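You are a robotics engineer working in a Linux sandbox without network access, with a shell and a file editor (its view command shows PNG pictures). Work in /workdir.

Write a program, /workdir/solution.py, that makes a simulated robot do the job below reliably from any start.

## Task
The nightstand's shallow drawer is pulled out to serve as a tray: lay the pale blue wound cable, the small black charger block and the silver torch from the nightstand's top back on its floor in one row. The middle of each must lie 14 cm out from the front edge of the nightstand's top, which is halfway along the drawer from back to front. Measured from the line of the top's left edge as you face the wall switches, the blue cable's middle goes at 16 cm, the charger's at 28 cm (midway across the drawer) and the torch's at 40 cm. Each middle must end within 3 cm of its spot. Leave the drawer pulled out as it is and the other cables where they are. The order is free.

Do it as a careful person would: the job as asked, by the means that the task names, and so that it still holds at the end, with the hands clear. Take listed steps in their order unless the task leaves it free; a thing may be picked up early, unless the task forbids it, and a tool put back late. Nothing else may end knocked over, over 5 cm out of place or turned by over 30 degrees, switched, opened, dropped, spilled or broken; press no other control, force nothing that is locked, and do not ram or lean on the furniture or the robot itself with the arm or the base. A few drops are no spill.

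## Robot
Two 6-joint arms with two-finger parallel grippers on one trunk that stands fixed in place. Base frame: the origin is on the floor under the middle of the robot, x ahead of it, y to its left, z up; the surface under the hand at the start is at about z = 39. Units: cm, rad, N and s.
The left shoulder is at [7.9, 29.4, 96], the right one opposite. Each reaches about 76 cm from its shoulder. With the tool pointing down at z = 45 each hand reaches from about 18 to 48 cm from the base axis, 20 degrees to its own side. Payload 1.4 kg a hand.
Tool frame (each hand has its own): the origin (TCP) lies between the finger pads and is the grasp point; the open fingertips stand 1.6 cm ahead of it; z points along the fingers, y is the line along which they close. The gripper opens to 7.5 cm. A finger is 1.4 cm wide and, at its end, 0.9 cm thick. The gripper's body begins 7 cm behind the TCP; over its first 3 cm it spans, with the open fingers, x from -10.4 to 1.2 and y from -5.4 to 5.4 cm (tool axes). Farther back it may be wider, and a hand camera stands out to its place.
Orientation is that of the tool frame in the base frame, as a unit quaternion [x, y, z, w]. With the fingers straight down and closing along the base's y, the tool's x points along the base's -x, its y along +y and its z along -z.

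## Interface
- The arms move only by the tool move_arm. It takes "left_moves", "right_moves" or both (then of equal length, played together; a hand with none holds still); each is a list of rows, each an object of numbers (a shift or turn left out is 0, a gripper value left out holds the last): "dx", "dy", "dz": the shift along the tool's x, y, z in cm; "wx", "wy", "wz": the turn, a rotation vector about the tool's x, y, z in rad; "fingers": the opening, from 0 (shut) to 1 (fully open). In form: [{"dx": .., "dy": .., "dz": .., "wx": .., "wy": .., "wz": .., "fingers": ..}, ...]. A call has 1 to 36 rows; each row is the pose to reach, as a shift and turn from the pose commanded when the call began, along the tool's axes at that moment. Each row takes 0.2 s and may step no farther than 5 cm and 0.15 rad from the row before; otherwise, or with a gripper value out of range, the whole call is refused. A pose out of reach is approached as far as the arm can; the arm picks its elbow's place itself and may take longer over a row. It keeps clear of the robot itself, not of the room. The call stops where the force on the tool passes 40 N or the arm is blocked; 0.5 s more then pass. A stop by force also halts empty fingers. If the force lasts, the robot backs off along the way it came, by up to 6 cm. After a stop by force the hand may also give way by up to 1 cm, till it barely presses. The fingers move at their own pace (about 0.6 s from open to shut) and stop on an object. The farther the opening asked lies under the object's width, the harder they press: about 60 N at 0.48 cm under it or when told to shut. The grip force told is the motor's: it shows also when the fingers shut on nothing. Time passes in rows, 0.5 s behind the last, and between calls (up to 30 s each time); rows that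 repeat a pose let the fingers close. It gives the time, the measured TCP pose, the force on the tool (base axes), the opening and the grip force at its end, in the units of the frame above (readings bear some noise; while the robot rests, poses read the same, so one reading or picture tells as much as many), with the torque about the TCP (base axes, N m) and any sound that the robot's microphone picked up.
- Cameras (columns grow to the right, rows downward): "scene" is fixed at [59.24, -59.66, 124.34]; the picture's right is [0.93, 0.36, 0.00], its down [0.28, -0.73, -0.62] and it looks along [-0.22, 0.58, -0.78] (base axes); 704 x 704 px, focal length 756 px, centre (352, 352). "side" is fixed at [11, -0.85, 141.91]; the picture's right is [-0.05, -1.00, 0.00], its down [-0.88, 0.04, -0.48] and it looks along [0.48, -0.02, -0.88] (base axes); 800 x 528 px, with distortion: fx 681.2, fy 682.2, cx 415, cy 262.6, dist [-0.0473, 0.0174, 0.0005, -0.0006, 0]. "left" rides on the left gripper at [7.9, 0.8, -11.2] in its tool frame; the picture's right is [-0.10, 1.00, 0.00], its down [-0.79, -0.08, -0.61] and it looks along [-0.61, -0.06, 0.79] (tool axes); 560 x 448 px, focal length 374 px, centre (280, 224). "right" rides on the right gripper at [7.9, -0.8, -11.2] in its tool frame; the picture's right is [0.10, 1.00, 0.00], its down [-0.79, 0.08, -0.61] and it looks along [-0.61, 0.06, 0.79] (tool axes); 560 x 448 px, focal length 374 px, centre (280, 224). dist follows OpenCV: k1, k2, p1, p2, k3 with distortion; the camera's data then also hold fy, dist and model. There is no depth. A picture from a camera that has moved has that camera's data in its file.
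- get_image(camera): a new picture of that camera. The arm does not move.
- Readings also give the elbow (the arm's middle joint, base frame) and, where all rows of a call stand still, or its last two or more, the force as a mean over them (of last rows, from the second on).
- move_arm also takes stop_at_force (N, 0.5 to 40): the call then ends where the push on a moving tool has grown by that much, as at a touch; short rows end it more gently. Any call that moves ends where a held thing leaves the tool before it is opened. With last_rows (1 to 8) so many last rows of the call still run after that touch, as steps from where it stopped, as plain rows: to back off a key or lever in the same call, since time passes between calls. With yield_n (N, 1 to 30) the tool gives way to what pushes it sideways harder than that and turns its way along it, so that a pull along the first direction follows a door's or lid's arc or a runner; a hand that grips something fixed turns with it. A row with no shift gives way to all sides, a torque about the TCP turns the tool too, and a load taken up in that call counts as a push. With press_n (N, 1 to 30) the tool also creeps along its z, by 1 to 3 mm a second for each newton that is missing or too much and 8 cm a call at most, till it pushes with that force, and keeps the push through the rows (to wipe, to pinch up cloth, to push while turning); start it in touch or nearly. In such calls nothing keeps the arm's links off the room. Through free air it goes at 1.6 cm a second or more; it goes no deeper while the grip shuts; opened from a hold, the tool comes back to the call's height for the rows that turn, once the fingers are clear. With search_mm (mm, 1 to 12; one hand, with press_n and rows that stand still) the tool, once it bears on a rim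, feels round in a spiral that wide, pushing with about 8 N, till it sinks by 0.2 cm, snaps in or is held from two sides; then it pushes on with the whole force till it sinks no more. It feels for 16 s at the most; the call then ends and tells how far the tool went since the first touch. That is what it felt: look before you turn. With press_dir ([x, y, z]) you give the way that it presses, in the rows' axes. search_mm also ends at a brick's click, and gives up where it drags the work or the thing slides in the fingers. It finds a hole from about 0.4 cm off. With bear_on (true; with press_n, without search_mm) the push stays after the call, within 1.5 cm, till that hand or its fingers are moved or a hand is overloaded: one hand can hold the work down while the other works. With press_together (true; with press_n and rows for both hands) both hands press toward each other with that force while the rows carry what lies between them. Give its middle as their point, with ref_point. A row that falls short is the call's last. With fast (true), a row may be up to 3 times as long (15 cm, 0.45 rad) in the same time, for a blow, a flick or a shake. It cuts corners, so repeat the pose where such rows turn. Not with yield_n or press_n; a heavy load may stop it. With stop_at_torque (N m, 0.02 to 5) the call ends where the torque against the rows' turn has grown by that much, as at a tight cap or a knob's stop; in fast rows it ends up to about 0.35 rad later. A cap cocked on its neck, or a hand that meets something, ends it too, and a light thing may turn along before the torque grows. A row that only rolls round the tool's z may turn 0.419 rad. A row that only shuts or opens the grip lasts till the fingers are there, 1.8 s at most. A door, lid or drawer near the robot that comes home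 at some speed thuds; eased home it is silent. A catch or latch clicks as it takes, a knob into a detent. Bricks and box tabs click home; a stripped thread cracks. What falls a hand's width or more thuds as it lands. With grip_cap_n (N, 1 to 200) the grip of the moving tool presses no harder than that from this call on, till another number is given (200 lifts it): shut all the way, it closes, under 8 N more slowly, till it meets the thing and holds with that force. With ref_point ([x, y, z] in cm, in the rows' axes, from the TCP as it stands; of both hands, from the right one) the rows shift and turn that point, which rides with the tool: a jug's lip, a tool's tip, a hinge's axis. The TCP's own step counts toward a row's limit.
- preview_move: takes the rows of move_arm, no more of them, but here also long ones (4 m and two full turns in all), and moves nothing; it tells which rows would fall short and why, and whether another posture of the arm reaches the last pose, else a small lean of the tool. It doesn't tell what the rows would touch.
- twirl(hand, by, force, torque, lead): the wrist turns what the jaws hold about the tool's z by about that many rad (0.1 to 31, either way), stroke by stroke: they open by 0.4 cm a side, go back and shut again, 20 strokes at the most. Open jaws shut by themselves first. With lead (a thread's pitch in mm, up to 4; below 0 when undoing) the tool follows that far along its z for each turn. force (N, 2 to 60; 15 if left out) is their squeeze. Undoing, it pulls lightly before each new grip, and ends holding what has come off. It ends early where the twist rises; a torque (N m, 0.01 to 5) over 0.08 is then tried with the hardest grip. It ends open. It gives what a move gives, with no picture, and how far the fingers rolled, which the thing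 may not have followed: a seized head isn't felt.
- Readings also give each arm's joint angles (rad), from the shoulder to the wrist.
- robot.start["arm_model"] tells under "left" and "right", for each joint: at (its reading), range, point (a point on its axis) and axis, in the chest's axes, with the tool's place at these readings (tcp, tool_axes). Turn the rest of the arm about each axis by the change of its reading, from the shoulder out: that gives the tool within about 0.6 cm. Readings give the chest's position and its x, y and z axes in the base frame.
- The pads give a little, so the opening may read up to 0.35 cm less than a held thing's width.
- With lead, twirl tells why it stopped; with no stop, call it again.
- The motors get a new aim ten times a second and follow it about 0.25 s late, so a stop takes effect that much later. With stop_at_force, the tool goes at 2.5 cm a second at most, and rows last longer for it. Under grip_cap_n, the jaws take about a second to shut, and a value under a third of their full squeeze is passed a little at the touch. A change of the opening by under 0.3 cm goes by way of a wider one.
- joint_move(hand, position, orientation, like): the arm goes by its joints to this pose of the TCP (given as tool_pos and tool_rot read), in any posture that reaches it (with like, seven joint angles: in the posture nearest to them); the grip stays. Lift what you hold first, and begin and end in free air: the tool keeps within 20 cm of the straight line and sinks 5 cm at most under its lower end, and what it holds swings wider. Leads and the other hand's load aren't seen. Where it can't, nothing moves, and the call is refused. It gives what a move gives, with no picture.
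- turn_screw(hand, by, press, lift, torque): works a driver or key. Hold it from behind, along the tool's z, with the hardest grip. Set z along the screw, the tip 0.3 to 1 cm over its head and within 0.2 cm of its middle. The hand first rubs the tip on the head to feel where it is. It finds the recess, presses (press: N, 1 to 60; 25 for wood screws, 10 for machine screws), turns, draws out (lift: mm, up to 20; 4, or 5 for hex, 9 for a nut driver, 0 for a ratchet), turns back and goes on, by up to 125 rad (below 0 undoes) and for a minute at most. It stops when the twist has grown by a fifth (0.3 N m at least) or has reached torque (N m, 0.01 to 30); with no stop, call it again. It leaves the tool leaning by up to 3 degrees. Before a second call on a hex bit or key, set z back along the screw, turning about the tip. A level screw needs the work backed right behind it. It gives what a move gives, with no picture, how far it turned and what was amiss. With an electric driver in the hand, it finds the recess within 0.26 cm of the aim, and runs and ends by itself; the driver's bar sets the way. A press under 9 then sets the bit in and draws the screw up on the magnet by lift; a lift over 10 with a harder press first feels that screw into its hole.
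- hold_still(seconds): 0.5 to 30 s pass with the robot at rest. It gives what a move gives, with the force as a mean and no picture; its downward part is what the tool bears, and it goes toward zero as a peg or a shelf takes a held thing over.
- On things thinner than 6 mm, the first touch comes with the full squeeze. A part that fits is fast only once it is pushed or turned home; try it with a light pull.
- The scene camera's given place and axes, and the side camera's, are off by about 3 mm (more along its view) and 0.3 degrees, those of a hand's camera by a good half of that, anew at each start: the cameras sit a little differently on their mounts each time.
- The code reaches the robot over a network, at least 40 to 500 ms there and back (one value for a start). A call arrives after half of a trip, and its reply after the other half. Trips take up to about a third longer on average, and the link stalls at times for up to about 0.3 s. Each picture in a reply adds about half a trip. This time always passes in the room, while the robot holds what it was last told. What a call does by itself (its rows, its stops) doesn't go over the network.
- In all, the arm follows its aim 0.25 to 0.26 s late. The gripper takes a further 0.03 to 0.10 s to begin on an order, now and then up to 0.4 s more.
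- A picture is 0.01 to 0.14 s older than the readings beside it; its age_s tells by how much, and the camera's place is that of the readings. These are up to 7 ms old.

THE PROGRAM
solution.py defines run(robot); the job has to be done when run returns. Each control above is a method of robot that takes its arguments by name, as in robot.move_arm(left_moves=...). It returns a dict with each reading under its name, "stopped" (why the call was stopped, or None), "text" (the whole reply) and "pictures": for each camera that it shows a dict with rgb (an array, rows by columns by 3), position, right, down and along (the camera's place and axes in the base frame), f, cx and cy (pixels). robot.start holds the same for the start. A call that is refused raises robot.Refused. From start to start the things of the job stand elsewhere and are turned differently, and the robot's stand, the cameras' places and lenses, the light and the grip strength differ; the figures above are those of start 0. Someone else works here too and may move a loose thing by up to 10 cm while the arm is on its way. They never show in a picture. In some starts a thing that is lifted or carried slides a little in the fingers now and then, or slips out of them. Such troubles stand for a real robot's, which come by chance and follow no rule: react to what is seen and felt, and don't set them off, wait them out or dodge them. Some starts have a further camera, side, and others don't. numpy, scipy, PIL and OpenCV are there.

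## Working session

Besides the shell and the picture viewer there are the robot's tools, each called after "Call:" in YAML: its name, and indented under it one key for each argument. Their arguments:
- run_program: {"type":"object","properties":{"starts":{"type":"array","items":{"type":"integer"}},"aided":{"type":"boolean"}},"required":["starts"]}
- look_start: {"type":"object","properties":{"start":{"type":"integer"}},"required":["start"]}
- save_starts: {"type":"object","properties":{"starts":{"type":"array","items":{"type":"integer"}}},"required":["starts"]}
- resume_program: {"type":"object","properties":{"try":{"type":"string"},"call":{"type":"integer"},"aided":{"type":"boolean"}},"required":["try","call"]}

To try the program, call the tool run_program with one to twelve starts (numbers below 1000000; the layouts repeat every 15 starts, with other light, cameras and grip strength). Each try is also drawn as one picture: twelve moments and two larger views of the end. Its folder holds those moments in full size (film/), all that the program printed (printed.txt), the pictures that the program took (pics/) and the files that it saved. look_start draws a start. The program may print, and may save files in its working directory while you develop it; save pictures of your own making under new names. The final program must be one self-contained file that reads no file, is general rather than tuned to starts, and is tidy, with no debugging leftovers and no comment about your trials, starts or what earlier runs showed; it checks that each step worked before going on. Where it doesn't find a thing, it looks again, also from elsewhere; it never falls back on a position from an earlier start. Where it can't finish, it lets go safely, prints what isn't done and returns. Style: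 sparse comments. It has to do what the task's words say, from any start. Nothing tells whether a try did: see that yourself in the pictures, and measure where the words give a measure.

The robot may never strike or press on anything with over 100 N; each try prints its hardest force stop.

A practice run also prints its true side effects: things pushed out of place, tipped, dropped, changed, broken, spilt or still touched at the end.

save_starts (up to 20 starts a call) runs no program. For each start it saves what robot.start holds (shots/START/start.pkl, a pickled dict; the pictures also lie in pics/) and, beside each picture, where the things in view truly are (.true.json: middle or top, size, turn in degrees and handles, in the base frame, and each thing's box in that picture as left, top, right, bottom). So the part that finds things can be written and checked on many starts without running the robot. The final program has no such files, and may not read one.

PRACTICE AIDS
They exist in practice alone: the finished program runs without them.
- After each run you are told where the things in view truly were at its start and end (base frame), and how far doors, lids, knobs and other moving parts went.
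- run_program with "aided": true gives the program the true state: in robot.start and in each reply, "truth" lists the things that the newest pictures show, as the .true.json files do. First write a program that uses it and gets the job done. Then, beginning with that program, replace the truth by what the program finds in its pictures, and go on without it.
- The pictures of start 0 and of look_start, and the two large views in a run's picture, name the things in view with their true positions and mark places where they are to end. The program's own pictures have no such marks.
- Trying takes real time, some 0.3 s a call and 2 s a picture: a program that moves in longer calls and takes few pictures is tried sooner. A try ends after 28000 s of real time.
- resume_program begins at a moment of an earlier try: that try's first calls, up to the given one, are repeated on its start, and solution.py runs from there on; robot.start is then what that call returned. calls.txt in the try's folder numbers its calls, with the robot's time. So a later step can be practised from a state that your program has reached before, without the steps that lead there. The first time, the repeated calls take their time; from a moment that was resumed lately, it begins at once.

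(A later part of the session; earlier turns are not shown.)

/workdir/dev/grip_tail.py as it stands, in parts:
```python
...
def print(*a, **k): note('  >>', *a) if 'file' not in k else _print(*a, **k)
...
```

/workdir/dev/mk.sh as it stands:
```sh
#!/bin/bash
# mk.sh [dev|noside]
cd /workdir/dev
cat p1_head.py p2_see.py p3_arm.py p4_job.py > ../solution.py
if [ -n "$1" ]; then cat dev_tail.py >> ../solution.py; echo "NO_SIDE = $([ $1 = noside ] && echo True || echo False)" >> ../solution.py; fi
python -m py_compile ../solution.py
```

Call:
resume_program:
  try: "070_start150010"
  call: 70
  aided: true

```text
start 150010: the program ran to its end; ended at 117 s after 21 calls; force stops 0; side effects: torch is still touched; picture: runs/071_start150010/film.png
truly, at the start (base frame, cm): charger middle [56.7, 7.0, 53.1], turned -90.0 degrees; nightstand drawer top [38.0, 0.0, 39.0], turned -90.0 degrees; torch middle [69.7, -26.1, 54.2], turned 0.0 degrees; wound cable middle [57.4, 19.6, 52.9], turned -10.0 degrees; wound cable middle [60.4, -7.1, 53.4], turned -139.0 degrees; small plug middle [61.8, 0.3, 52.3], turned 123.0 degrees; nightstand drawer middle [40.0, 0.0, 41.9], slid to 30.0 (shut 0.0, open 30.0); wound cable middle [46.8, -17.9, 40.1], turned -90.0 degrees
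truly, at the end (base frame, cm): charger middle [56.7, 7.0, 53.1], turned -90.0 degrees; nightstand drawer top [38.4, 0.0, 39.0], turned -90.0 degrees; torch middle [37.2, -6.3, 45.0], turned 47.0 degrees; wound cable middle [57.4, 19.6, 52.9], turned -10.0 degrees; nightstand drawer middle [40.3, 0.0, 41.9], slid to 29.63 (shut 0.0, open 30.0); wound cable middle [47.2, -17.9, 40.1], turned -90.0 degrees; wound cable middle [60.4, -7.1, 53.4], turned -139.0 degrees; small plug middle [61.8, 0.3, 52.3], turned 123.0 degrees; wide plug middle [73.3, -13.2, 52.4], turned -171.0 degrees; charging cable middle [80.0, 2.9, 52.3]
truly, parts that move: nightstand drawer slides from 0 (shut) to 300 (open) mm: 300 at the start, 296.3 to 300 on the way, 296.3 at the end; star key slides from 0 (shut) to 2 (open) mm: -0 at the start, -0 to -0 on the way, -0 at the end; zero key slides from 0 (shut) to 2 (open) mm: -0 at the start, -0 to -0 on the way, -0 at the end; hash key slides from 0 (shut) to 2 (open) mm: -0 at the start, -0 to -0 on the way, -0 at the end; seven key slides from 0 (shut) to 2 (open) mm: -0 at the start, -0 to -0 on the way, -0 at the end; eight key slides from 0 (shut) to 2 (open) mm: -0 at the start, -0 to -0 on the way, -0 at the end; nine key slides from 0 (shut) to 2 (open) mm: -0 at the start, -0 to -0 on the way, -0 at the end; four key slides from 0 (shut) to 2 (open) mm: -0 at the start, -0 to -0 on the way, -0 at the end
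[ 50.37083683 -11.81945828  -0.22980759]
start [38.18, -4.72, 41.03] 2.92 52.0 [-1.0, -0.3, 2.2] None ([39.1, -4.9, 41.2], 47.0)
0 [37.78, -5.02, 41.11] 2.92 52.5 [5.7, 3.6, -8.3] None ([38.6, -5.2, 41.2], 47.0)
1 [37.02, -5.7, 41.22] 2.92 51.9 [2.7, 1.9, -8.5] None ([37.8, -5.9, 41.3], 47.0)
2 [37.36, -5.38, 42.35] 2.91 52.9 [1.9, 1.5, -4.7] None ([37.7, -5.9, 41.2], 47.0)
3 [36.84, -5.8, 42.58] 2.91 52.9 [4.5, 4.0, -11.6] None ([37.1, -6.4, 41.4], 47.0)
4 [37.0, -5.65, 43.41] 2.91 52.2 [2.8, 2.1, -6.5] None ([37.3, -6.2, 42.2], 47.0)
5 [36.96, -5.66, 44.04] 2.91 52.8 [3.6, 1.7, -6.9] None ([37.3, -6.3, 42.9], 47.0)
6 [36.95, -5.73, 44.77] 2.91 53.3 [5.0, 2.2, -9.9] None ([37.2, -6.3, 43.6], 47.0)
7 [36.96, -5.71, 45.52] 2.91 52.9 [4.4, 1.5, -8.7] None ([37.2, -6.3, 44.4], 47.0)
8 [36.93, -5.77, 46.16] 2.91 53.0 [2.4, 1.2, -7.3] None ([37.2, -6.3, 45.0], 47.0)
```

```bash
cd /workdir/dev; ./mk.sh; md5sum ../solution.py; ls ../runs | tail -2; ls ../runs/071*/pics | tail -12
```

```text
d7f4bf893f4f5825114fa39b7d819295  ../solution.py
070_start150011
071_start150010
098_scene.json
098_scene.png
100_scene.json
100_scene.png
102_scene.json
102_scene.png
104_scene.json
104_scene.png
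106_scene.json
106_scene.png
107_right.json
107_right.png
```

```bash
cd /workdir/dev; ./mk.sh noside
```

```text
(no output)
```

Call:
run_program:
  starts: [135010,135006,160011,160000,160004]
  aided: true

```text
start 135010: the program ran to its end; ended at 554 s after 265 calls; force stops 0; side effects: none; picture: runs/072_start135010/film.png
truly, at the start (base frame, cm): charger middle [56.7, 7.0, 53.1], turned -90.0 degrees; nightstand drawer top [38.0, 0.0, 39.0], turned -90.0 degrees; torch middle [69.7, -26.1, 54.2], turned 0.0 degrees; wound cable middle [57.4, 19.6, 52.9], turned -10.0 degrees; wound cable middle [60.4, -7.1, 53.4], turned -139.0 degrees; small plug middle [61.8, 0.3, 52.3], turned 123.0 degrees; nightstand drawer middle [40.0, 0.0, 41.9], slid to 30.0 (shut 0.0, open 30.0); wound cable middle [46.8, -17.9, 40.1], turned -90.0 degrees; handset middle [36.4, -57.7, 60.6], turned -90.0 degrees
truly, at the end (base frame, cm): charger middle [38.4, 0.0, 40.1], turned -145.0 degrees; nightstand drawer top [38.7, 0.0, 39.0], turned -90.0 degrees; torch middle [39.3, -11.0, 41.2], turned 32.0 degrees; wound cable middle [38.6, 11.6, 39.9], turned 37.0 degrees; handset cord middle [12.2, -63.3, 55.9]; star key middle [32.3, -63.4, 58.5], slid to -0.0 (shut 0.0, open 0.2); zero key middle [32.3, -65.6, 58.5], slid to -0.0 (shut 0.0, open 0.2); hash key middle [32.3, -67.8, 58.5], slid to -0.0 (shut 0.0, open 0.2); seven key middle [34.7, -63.4, 58.5], slid to -0.0 (shut 0.0, open 0.2); eight key middle [34.7, -65.6, 58.5], slid to -0.0 (shut 0.0, open 0.2); nine key middle [34.7, -67.8, 58.5], slid to -0.0 (shut 0.0, open 0.2); handset middle [36.4, -57.7, 60.6], turned -90.0 degrees; four key middle [37.1, -63.4, 58.5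], slid to -0.0 (shut 0.0, open 0.2); five key middle [37.1, -65.6, 58.5], slid to -0.0 (shut 0.0, open 0.2)
truly, parts that move: nightstand drawer slides from 0 (shut) to 300 (open) mm: 300 at the start, 293 to 300 on the way, 293.3 at the end; star key slides from 0 (shut) to 2 (open) mm: -0 at the start, -0 to -0 on the way, -0 at the end; zero key slides from 0 (shut) to 2 (open) mm: -0 at the start, -0 to -0 on the way, -0 at the end; hash key slides from 0 (shut) to 2 (open) mm: -0 at the start, -0 to -0 on the way, -0 at the end; seven key slides from 0 (shut) to 2 (open) mm: -0 at the start, -0 to -0 on the way, -0 at the end; eight key slides from 0 (shut) to 2 (open) mm: -0 at the start, -0 to -0 on the way, -0 at the end; nine key slides from 0 (shut) to 2 (open) mm: -0 at the start, -0 to -0 on the way, -0 at the end; four key slides from 0 (shut) to 2 (open) mm: -0 at the start, -0 to -0 on the way, -0 at the end
Done: the torch lies 1.4 cm from its spot.
Done: the cable lies 1.7 cm from its spot.
Done: the charger lies 0.9 cm from its spot.

start 135006: the program ran to its end; ended at 571 s after 297 calls; force stops 0; side effects: none; picture: runs/072_start135006/film.png
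truly, at the start (base frame, cm): charger middle [56.7, 2.0, 53.1], turned -90.0 degrees; nightstand drawer top [38.0, -5.0, 39.0], turned -90.0 degrees; torch middle [67.4, -30.6, 54.2], turned 0.0 degrees; wound cable middle [58.7, 12.4, 52.9], turned 166.0 degrees; wound cable middle [60.4, -12.1, 53.4], turned -139.0 degrees; small plug middle [61.8, -4.7, 52.3], turned 123.0 degrees; wound cable middle [46.8, -22.9, 40.1], turned -90.0 degrees; nightstand drawer middle [40.0, -5.0, 41.9], slid to 30.0 (shut 0.0, open 30.0); wide plug middle [73.3, -18.2, 52.4], turned -171.0 degrees; telephone line middle [66.9, -52.9, 54.4]; nightstand drawer ring middle [20.8, -5.0, 43.5], turned to 0.0 degrees (shut 0.0, open 100.0)
truly, at the end (base frame, cm): charger middle [37.5, -4.0, 40.1], turned -150.0 degrees; nightstand drawer top [38.1, -5.0, 39.0], turned -90.0 degrees; torch middle [37.7, -16.1, 41.2], turned 25.0 degrees; wound cable middle [37.2, 8.6, 39.9], turned -148.0 degrees; handset cord middle [12.2, -68.3, 55.9]
truly, parts that move: nightstand drawer slides from 0 (shut) to 300 (open) mm: 300 at the start, 299 to 300 on the way, 299 at the end; nightstand drawer ring turns from 0 (shut) to 100 (open) degrees: 0 at the start, 0 to 0 on the way, 0 at the end; night light switch turns from -4 (shut) to 4 (open) degrees: -4.5 at the start, -4.5 to -4.5 on the way, -4.5 at the end; window bed lamp switch turns from -4 (shut) to 4 (open) degrees: -4.5 at the start, -4.5 to -4.5 on the way, -4.5 at the end; wall bed lamp switch turns from -4 (shut) to 4 (open) degrees: -4.5 at the start, -4.5 to -4.5 on the way, -4.5 at the end; room light switch turns from -4 (shut) to 4 (open) degrees: 4.5 at the start, 4.5 to 4.5 on the way, 4.5 at the end; do not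 disturb switch turns from -4 (shut) to 4 (open) degrees: -4.5 at the start, -4.5 to -4.5 on the way, -4.5 at the end; please clean switch turns from -4 (shut) to 4 (open) degrees: -4.5 at the start, -4.5 to -4.5 on the way, -4.5 at the end
The right arm was stopped: stopped in row 14 (right hand): the held thing left the tool; the commanded pose is now the measured one
The fingers got no firm hold of the torch.
The right arm was stopped: stopped in row 2 (right hand): the held thing left the tool; the commanded pose is now the measured one
Done: the torch lies 0.8 cm from its spot.
Done: the cable lies 1.7 cm from its spot.
Done: the charger lies 1.0 cm from its spot.

start 160011: the program ran to its end; ended at 707 s after 300 calls; force stops 0; side effects: none; picture: runs/072_start160011/film.png
truly, at the start (base frame, cm): charger middle [56.7, 2.0, 53.1], turned -90.0 degrees; nightstand drawer top [38.0, -5.0, 39.0], turned -90.0 degrees; torch middle [67.4, -30.6, 54.2], turned 0.0 degrees; wound cable middle [58.7, 12.4, 52.9], turned 166.0 degrees; wound cable middle [60.4, -12.1, 53.4], turned -139.0 degrees; small plug middle [61.8, -4.7, 52.3], turned 123.0 degrees; nightstand drawer middle [40.0, -5.0, 41.9], slid to 30.0 (shut 0.0, open 30.0); wound cable middle [46.8, -22.9, 40.1], turned -90.0 degrees; wide plug middle [73.3, -18.2, 52.4], turned -171.0 degrees; nightstand drawer ring middle [20.8, -5.0, 43.5], turned to 0.0 degrees (shut 0.0, open 100.0)
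truly, at the end (base frame, cm): charger middle [37.6, -4.2, 40.1], turned -146.0 degrees; nightstand drawer top [38.1, -5.0, 39.0], turned -90.0 degrees; torch middle [38.1, -16.2, 41.2], turned -54.0 degrees; wound cable middle [38.8, 7.5, 39.9], turned 30.0 degrees; handset cord middle [12.2, -68.3, 55.9]; star key middle [32.3, -68.4, 58.5], slid to -0.0 (shut 0.0, open 0.2); zero key middle [32.3, -70.6, 58.5], slid to -0.0 (shut 0.0, open 0.2); hash key middle [32.3, -72.8, 58.5], slid to -0.0 (shut 0.0, open 0.2); handset middle [36.4, -62.7, 60.6], turned -90.0 degrees; seven key middle [34.7, -68.4, 58.5], slid to -0.0 (shut 0.0, open 0.2); eight key middle [34.7, -70.6, 58.5], slid to -0.0 (shut 0.0, open 0.2); nine key middle [34.7, -72.8, 58.5], slid to -0.0 (shut 0.0, open 0.2)
truly, parts that move: nightstand drawer slides from 0 (shut) to 300 (open) mm: 300 at the start, 299.2 to 300 on the way, 299.2 at the end; nightstand drawer ring turns from 0 (shut) to 100 (open) degrees: 0 at the start, 0 to 0 on the way, 0 at the end; star key slides from 0 (shut) to 2 (open) mm: -0 at the start, -0 to -0 on the way, -0 at the end; zero key slides from 0 (shut) to 2 (open) mm: -0 at the start, -0 to -0 on the way, -0 at the end; hash key slides from 0 (shut) to 2 (open) mm: -0 at the start, -0 to -0 on the way, -0 at the end; seven key slides from 0 (shut) to 2 (open) mm: -0 at the start, -0 to -0 on the way, -0 at the end; eight key slides from 0 (shut) to 2 (open) mm: -0 at the start, -0 to -0 on the way, -0 at the end; nine key slides from 0 (shut) to 2 (open) mm: -0 at the start, -0 to -0 on the way, -0 at the end
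The left arm was stopped: stopped in row 13 (left hand): the held thing left the tool; the commanded pose is now the measured one
The cable does not lie as the survey showed.
The cable does not lie as the survey showed.
Done: the torch lies 1.0 cm from its spot.
Done: the cable lies 1.8 cm from its spot.
Done: the charger lies 1.3 cm from its spot.

start 160000: the program ran to its end; ended at 485 s after 265 calls; force stops 0; side effects: none; picture: runs/072_start160000/film.png
truly, at the start (base frame, cm): charger middle [56.7, 7.0, 53.1], turned -90.0 degrees; nightstand drawer top [38.0, 0.0, 39.0], turned -90.0 degrees; torch middle [69.7, -26.1, 54.2], turned 0.0 degrees; wound cable middle [57.4, 19.6, 52.9], turned -10.0 degrees; wound cable middle [60.4, -7.1, 53.4], turned -139.0 degrees; small plug middle [61.8, 0.3, 52.3], turned 123.0 degrees; wound cable middle [46.8, -17.9, 40.1], turned -90.0 degrees; nightstand drawer middle [40.0, 0.0, 41.9], slid to 30.0 (shut 0.0, open 30.0); wide plug middle [73.3, -13.2, 52.4], turned -171.0 degrees
truly, at the end (base frame, cm): charger middle [38.0, -0.2, 40.1], turned -143.0 degrees; nightstand drawer top [38.4, 0.0, 39.0], turned -90.0 degrees; torch middle [38.4, -12.2, 41.2], turned 29.0 degrees; wound cable middle [38.3, 11.3, 39.9], turned 17.0 degrees; handset cord middle [12.2, -63.3, 55.9]
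truly, parts that move: nightstand drawer slides from 0 (shut) to 300 (open) mm: 300 at the start, 295.5 to 300 on the way, 295.6 at the end; night light switch turns from -4 (shut) to 4 (open) degrees: -4.5 at the start, -4.5 to -4.5 on the way, -4.5 at the end; window bed lamp switch turns from -4 (shut) to 4 (open) degrees: -4.5 at the start, -4.5 to -4.5 on the way, -4.5 at the end; wall bed lamp switch turns from -4 (shut) to 4 (open) degrees: -4.5 at the start, -4.5 to -4.5 on the way, -4.5 at the end; room light switch turns from -4 (shut) to 4 (open) degrees: 4.5 at the start, 4.5 to 4.5 on the way, 4.5 at the end; nightstand drawer ring turns from 0 (shut) to 100 (open) degrees: 0 at the start, 0 to 0.1 on the way, 0.1 at the end; hall light switch turns from -4 (shut) to 4 (open) degrees: 4.5 at the start, 4.5 to 4.5 on the way, 4.5 at the end
Done: the torch lies 0.4 cm from its spot.
Done: the cable lies 0.4 cm from its spot.
Done: the charger lies 0.1 cm from its spot.

start 160004: the program ran to its end; ended at 448 s after 244 calls; force stops 0; side effects: none; picture: runs/072_start160004/film.png
truly, at the start (base frame, cm): charger middle [61.7, 7.0, 53.1], turned -90.0 degrees; nightstand drawer top [43.0, 0.0, 39.0], turned -90.0 degrees; torch middle [67.7, -22.6, 54.2], turned 0.0 degrees; wound cable middle [60.5, 15.8, 52.9], turned -83.0 degrees; nightstand drawer middle [45.0, 0.0, 41.9], slid to 30.0 (shut 0.0, open 30.0); wound cable middle [65.4, -7.1, 53.4], turned -139.0 degrees; small plug middle [66.8, 0.3, 52.3], turned 123.0 degrees; wound cable middle [51.8, -17.9, 40.1], turned -90.0 degrees; handset middle [41.4, -57.7, 60.6], turned -90.0 degrees
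truly, at the end (base frame, cm): charger middle [42.9, -0.2, 40.1], turned -148.0 degrees; nightstand drawer top [43.1, 0.0, 39.0], turned -90.0 degrees; torch middle [44.0, -10.9, 41.2], turned 26.0 degrees; wound cable middle [43.0, 12.2, 39.9], turned 19.0 degrees; handset cord middle [17.2, -63.3, 55.9]; star key middle [37.3, -63.4, 58.5], slid to -0.0 (shut 0.0, open 0.2); zero key middle [37.3, -65.6, 58.5], slid to -0.0 (shut 0.0, open 0.2); hash key middle [37.3, -67.8, 58.5], slid to -0.0 (shut 0.0, open 0.2)
truly, parts that move: nightstand drawer slides from 0 (shut) to 300 (open) mm: 300 at the start, 299.3 to 300 on the way, 299.3 at the end; star key slides from 0 (shut) to 2 (open) mm: -0 at the start, -0 to -0 on the way, -0 at the end; zero key slides from 0 (shut) to 2 (open) mm: -0 at the start, -0 to -0 on the way, -0 at the end; seven key slides from 0 (shut) to 2 (open) mm: -0 at the start, -0 to -0 on the way, -0 at the end; four key slides from 0 (shut) to 2 (open) mm: -0 at the start, -0 to -0 on the way, -0 at the end; one key slides from 0 (shut) to 2 (open) mm: -0 at the start, -0 to -0 on the way, -0 at the end; eight key slides from 0 (shut) to 2 (open) mm: -0 at the start, -0 to -0 on the way, -0 at the end; five key slides from 0 (shut) to 2 (open) mm: -0 at the start, -0 to -0 on the way, -0 at the end
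Done: the torch lies 1.7 cm from its spot.
Done: the cable lies 0.4 cm from its spot.
Done: the charger lies 0.1 cm from its spot.
```

```bash
cd /workdir/dev; ./mk.sh; md5sum ../solution.py; for d in ../runs/072_*; do echo $d; grep -m1 survey $d/trace.txt; done
```

```text
d7f4bf893f4f5825114fa39b7d819295  ../solution.py
../runs/072_start135006
#7 surveyT torch [ 67.1 -30.1]1 minf e0.6/1 cable [58.6 12.9]164 minf e0.5/-2 charg [56.4  2.6]2 minf e0.7/2 D [38.0, -5.0, 39.0]
../runs/072_start135010
#7 surveyT torch [ 70.3 -25.2]0 minf e1.1/0 cable [58.1 20.8]-15 minf e1.3/-5 charg [57.1  7.9]-3 minf e1.0/-3 D [38.0, 0.0, 39.0]
../runs/072_start160000
#7 surveyT torch [ 70.2 -26. ]1 minf e0.5/1 cable [57.6 19.7]-10 minf e0.2/0 charg [57.   7.1]0 minf e0.3/0 D [38.0, 0.0, 39.0]
../runs/072_start160004
#7 surveyT torch [ 67.7 -22.1]1 minf e0.5/1 cable [60.6 16. ]-86 minf e0.2/-3 charg [61.6  7.4]2 minf e0.4/2 D [43.0, 0.0, 39.0]
../runs/072_start160011
#7 surveyT torch [ 67.7 -30.3]3 minf e0.5/3 cable [58.7 12.4]162 minf e0.0/-4 charg [56.9  2.3]6 minf e0.4/6 D [38.0, -5.0, 39.0]
```

```bash
cd /workdir/dev; cat > ../solution.py <<'E'
import numpy as np
from scipy.spatial.transform import Rotation as R
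def run(robot):
    r = robot.start
    t = robot.get_image(camera="scene").get("truth", [])
    print((R.from_quat(r["right_tool_rot"]) * R.from_quat([0, 1, 0, 0]).inv()).as_euler("ZYX", degrees=True), r["right_tool_pos"], r["right_finger_gap"], r["right_ft_force"], r["right_joint angles"])
    robot.get_image(camera="side"); robot.get_image(camera="right")
E
```

```text
(no output)
```

Call:
resume_program:
  try: "070_start150010"
  call: 40

```text
start 150010: the program ran to its end; ended at 63 s after 3 calls; force stops 0; side effects: torch is still touched; picture: runs/073_start150010/film.png
truly, at the start (base frame, cm): charger middle [56.7, 7.0, 53.1], turned -90.0 degrees; nightstand drawer top [38.0, 0.0, 39.0], turned -90.0 degrees; torch middle [69.7, -26.1, 54.2], turned 0.0 degrees; wound cable middle [57.4, 19.6, 52.9], turned -10.0 degrees; wound cable middle [60.4, -7.1, 53.4], turned -139.0 degrees; small plug middle [61.8, 0.3, 52.3], turned 123.0 degrees; nightstand drawer middle [40.0, 0.0, 41.9], slid to 30.0 (shut 0.0, open 30.0); wound cable middle [46.8, -17.9, 40.1], turned -90.0 degrees
truly, at the end (base frame, cm): charger middle [56.7, 7.0, 53.1], turned -90.0 degrees; nightstand drawer top [38.0, 0.0, 39.0], turned -90.0 degrees; torch middle [38.9, -4.9, 42.6], turned 54.0 degrees; wound cable middle [57.4, 19.6, 52.9], turned -10.0 degrees; nightstand drawer middle [40.0, 0.0, 41.9], slid to 30.0 (shut 0.0, open 30.0); wound cable middle [46.8, -17.9, 40.1], turned -90.0 degrees; wound cable middle [60.4, -7.1, 53.4], turned -139.0 degrees; small plug middle [61.8, 0.3, 52.3], turned 123.0 degrees; wide plug middle [73.3, -13.2, 52.4], turned -171.0 degrees
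truly, parts that move: nightstand drawer slides from 0 (shut) to 300 (open) mm: 300 at the start, 300 to 300 on the way, 300 at the end; star key slides from 0 (shut) to 2 (open) mm: -0 at the start, -0 to -0 on the way, -0 at the end; zero key slides from 0 (shut) to 2 (open) mm: -0 at the start, -0 to -0 on the way, -0 at the end; hash key slides from 0 (shut) to 2 (open) mm: -0 at the start, -0 to -0 on the way, -0 at the end; seven key slides from 0 (shut) to 2 (open) mm: -0 at the start, -0 to -0 on the way, -0 at the end; eight key slides from 0 (shut) to 2 (open) mm: -0 at the start, -0 to -0 on the way, -0 at the end; nine key slides from 0 (shut) to 2 (open) mm: -0 at the start, -0 to -0 on the way, -0 at the end; four key slides from 0 (shut) to 2 (open) mm: -0 at the start, -0 to -0 on the way, -0 at the end
[ 51.61958123 -42.19176381   6.90281589] [36.95, -6.7, 42.04] 2.81 [0.2, -1.0, 1.8] [0.522, 1.868, 0.0, 1.51, -0.897, 1.203, -0.3]
```

Call:
resume_program:
  try: "070_start150010"
  call: 44

```text
start 150010: the program ran to its end; ended at 67 s after 3 calls; force stops 0; side effects: torch is still touched; nightstand drawer is still touched; picture: runs/074_start150010/film.png
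truly, at the start (base frame, cm): charger middle [56.7, 7.0, 53.1], turned -90.0 degrees; nightstand drawer top [38.0, 0.0, 39.0], turned -90.0 degrees; torch middle [69.7, -26.1, 54.2], turned 0.0 degrees; wound cable middle [57.4, 19.6, 52.9], turned -10.0 degrees; wound cable middle [60.4, -7.1, 53.4], turned -139.0 degrees; small plug middle [61.8, 0.3, 52.3], turned 123.0 degrees; nightstand drawer middle [40.0, 0.0, 41.9], slid to 30.0 (shut 0.0, open 30.0); wound cable middle [46.8, -17.9, 40.1], turned -90.0 degrees
truly, at the end (base frame, cm): charger middle [56.7, 7.0, 53.1], turned -90.0 degrees; nightstand drawer top [38.0, 0.0, 39.0], turned -90.0 degrees; torch middle [38.9, -4.9, 41.6], turned 54.0 degrees; wound cable middle [57.4, 19.6, 52.9], turned -10.0 degrees; nightstand drawer middle [40.0, 0.0, 41.9], slid to 30.0 (shut 0.0, open 30.0); wound cable middle [46.8, -17.9, 40.1], turned -90.0 degrees; wound cable middle [60.4, -7.1, 53.4], turned -139.0 degrees; small plug middle [61.8, 0.3, 52.3], turned 123.0 degrees; wide plug middle [73.3, -13.2, 52.4], turned -171.0 degrees
truly, parts that move: nightstand drawer slides from 0 (shut) to 300 (open) mm: 300 at the start, 300 to 300 on the way, 300 at the end
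[ 51.54954782 -42.13875048   7.09352161] [36.97, -6.66, 40.98] 2.81 [-4.5, -5.1, 14.2] [0.522, 1.909, 0.0, 1.45, -0.88, 1.201, -0.298]
```

Call:
resume_program:
  try: "070_start150010"
  call: 45

```text
start 150010: the program ran to its end; ended at 69 s after 3 calls; force stops 0; side effects: none; picture: runs/075_start150010/film.png
truly, at the start (base frame, cm): charger middle [56.7, 7.0, 53.1], turned -90.0 degrees; nightstand drawer top [38.0, 0.0, 39.0], turned -90.0 degrees; torch middle [69.7, -26.1, 54.2], turned 0.0 degrees; wound cable middle [57.4, 19.6, 52.9], turned -10.0 degrees; wound cable middle [60.4, -7.1, 53.4], turned -139.0 degrees; small plug middle [61.8, 0.3, 52.3], turned 123.0 degrees; nightstand drawer middle [40.0, 0.0, 41.9], slid to 30.0 (shut 0.0, open 30.0); wound cable middle [46.8, -17.9, 40.1], turned -90.0 degrees
truly, at the end (base frame, cm): charger middle [56.7, 7.0, 53.1], turned -90.0 degrees; nightstand drawer top [38.4, 0.0, 39.0], turned -90.0 degrees; torch middle [39.0, -4.8, 41.2], turned 47.0 degrees; wound cable middle [57.4, 19.6, 52.9], turned -10.0 degrees; nightstand drawer middle [40.3, 0.0, 41.9], slid to 29.63 (shut 0.0, open 30.0); wound cable middle [47.2, -17.9, 40.1], turned -90.0 degrees; wound cable middle [60.4, -7.1, 53.4], turned -139.0 degrees; small plug middle [61.8, 0.3, 52.3], turned 123.0 degrees; wide plug middle [73.3, -13.2, 52.4], turned -171.0 degrees
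truly, parts that move: nightstand drawer slides from 0 (shut) to 300 (open) mm: 300 at the start, 296.3 to 300 on the way, 296.3 at the end
[ 51.90334028 -43.23906962   7.54265167] [36.86, -6.48, 41.36] 6.67 [0.0, 0.5, -3.0] [0.52, 1.902, 0.0, 1.47, -0.908, 1.185, -0.3]
```

```bash
cd /workdir/dev; ./mk.sh; md5sum ../solution.py; ls ../runs | tail -3
```

```text
d7f4bf893f4f5825114fa39b7d819295  ../solution.py
073_start150010
074_start150010
075_start150010
```

```bash
cd /workdir; md5sum solution.py dev/cand_v6.py; wc -l solution.py dev/p*.py; cat dev/mk.sh; ls
```

```text
d7f4bf893f4f5825114fa39b7d819295  solution.py
d7f4bf893f4f5825114fa39b7d819295  dev/cand_v6.py
  1035 solution.py
   427 dev/p1_head.py
   299 dev/p2_see.py
   143 dev/p3_arm.py
   166 dev/p4_job.py
    15 dev/pil.py
  2085 total
#!/bin/bash
# mk.sh [dev|noside]
cd /workdir/dev
cat p1_head.py p2_see.py p3_arm.py p4_job.py > ../solution.py
if [ -n "$1" ]; then cat dev_tail.py >> ../solution.py; echo "NO_SIDE = $([ $1 = noside ] && echo True || echo False)" >> ../solution.py; fi
python -m py_compile ../solution.py
__pycache__
dev
pics
runs
shots
solution.py
start0
```

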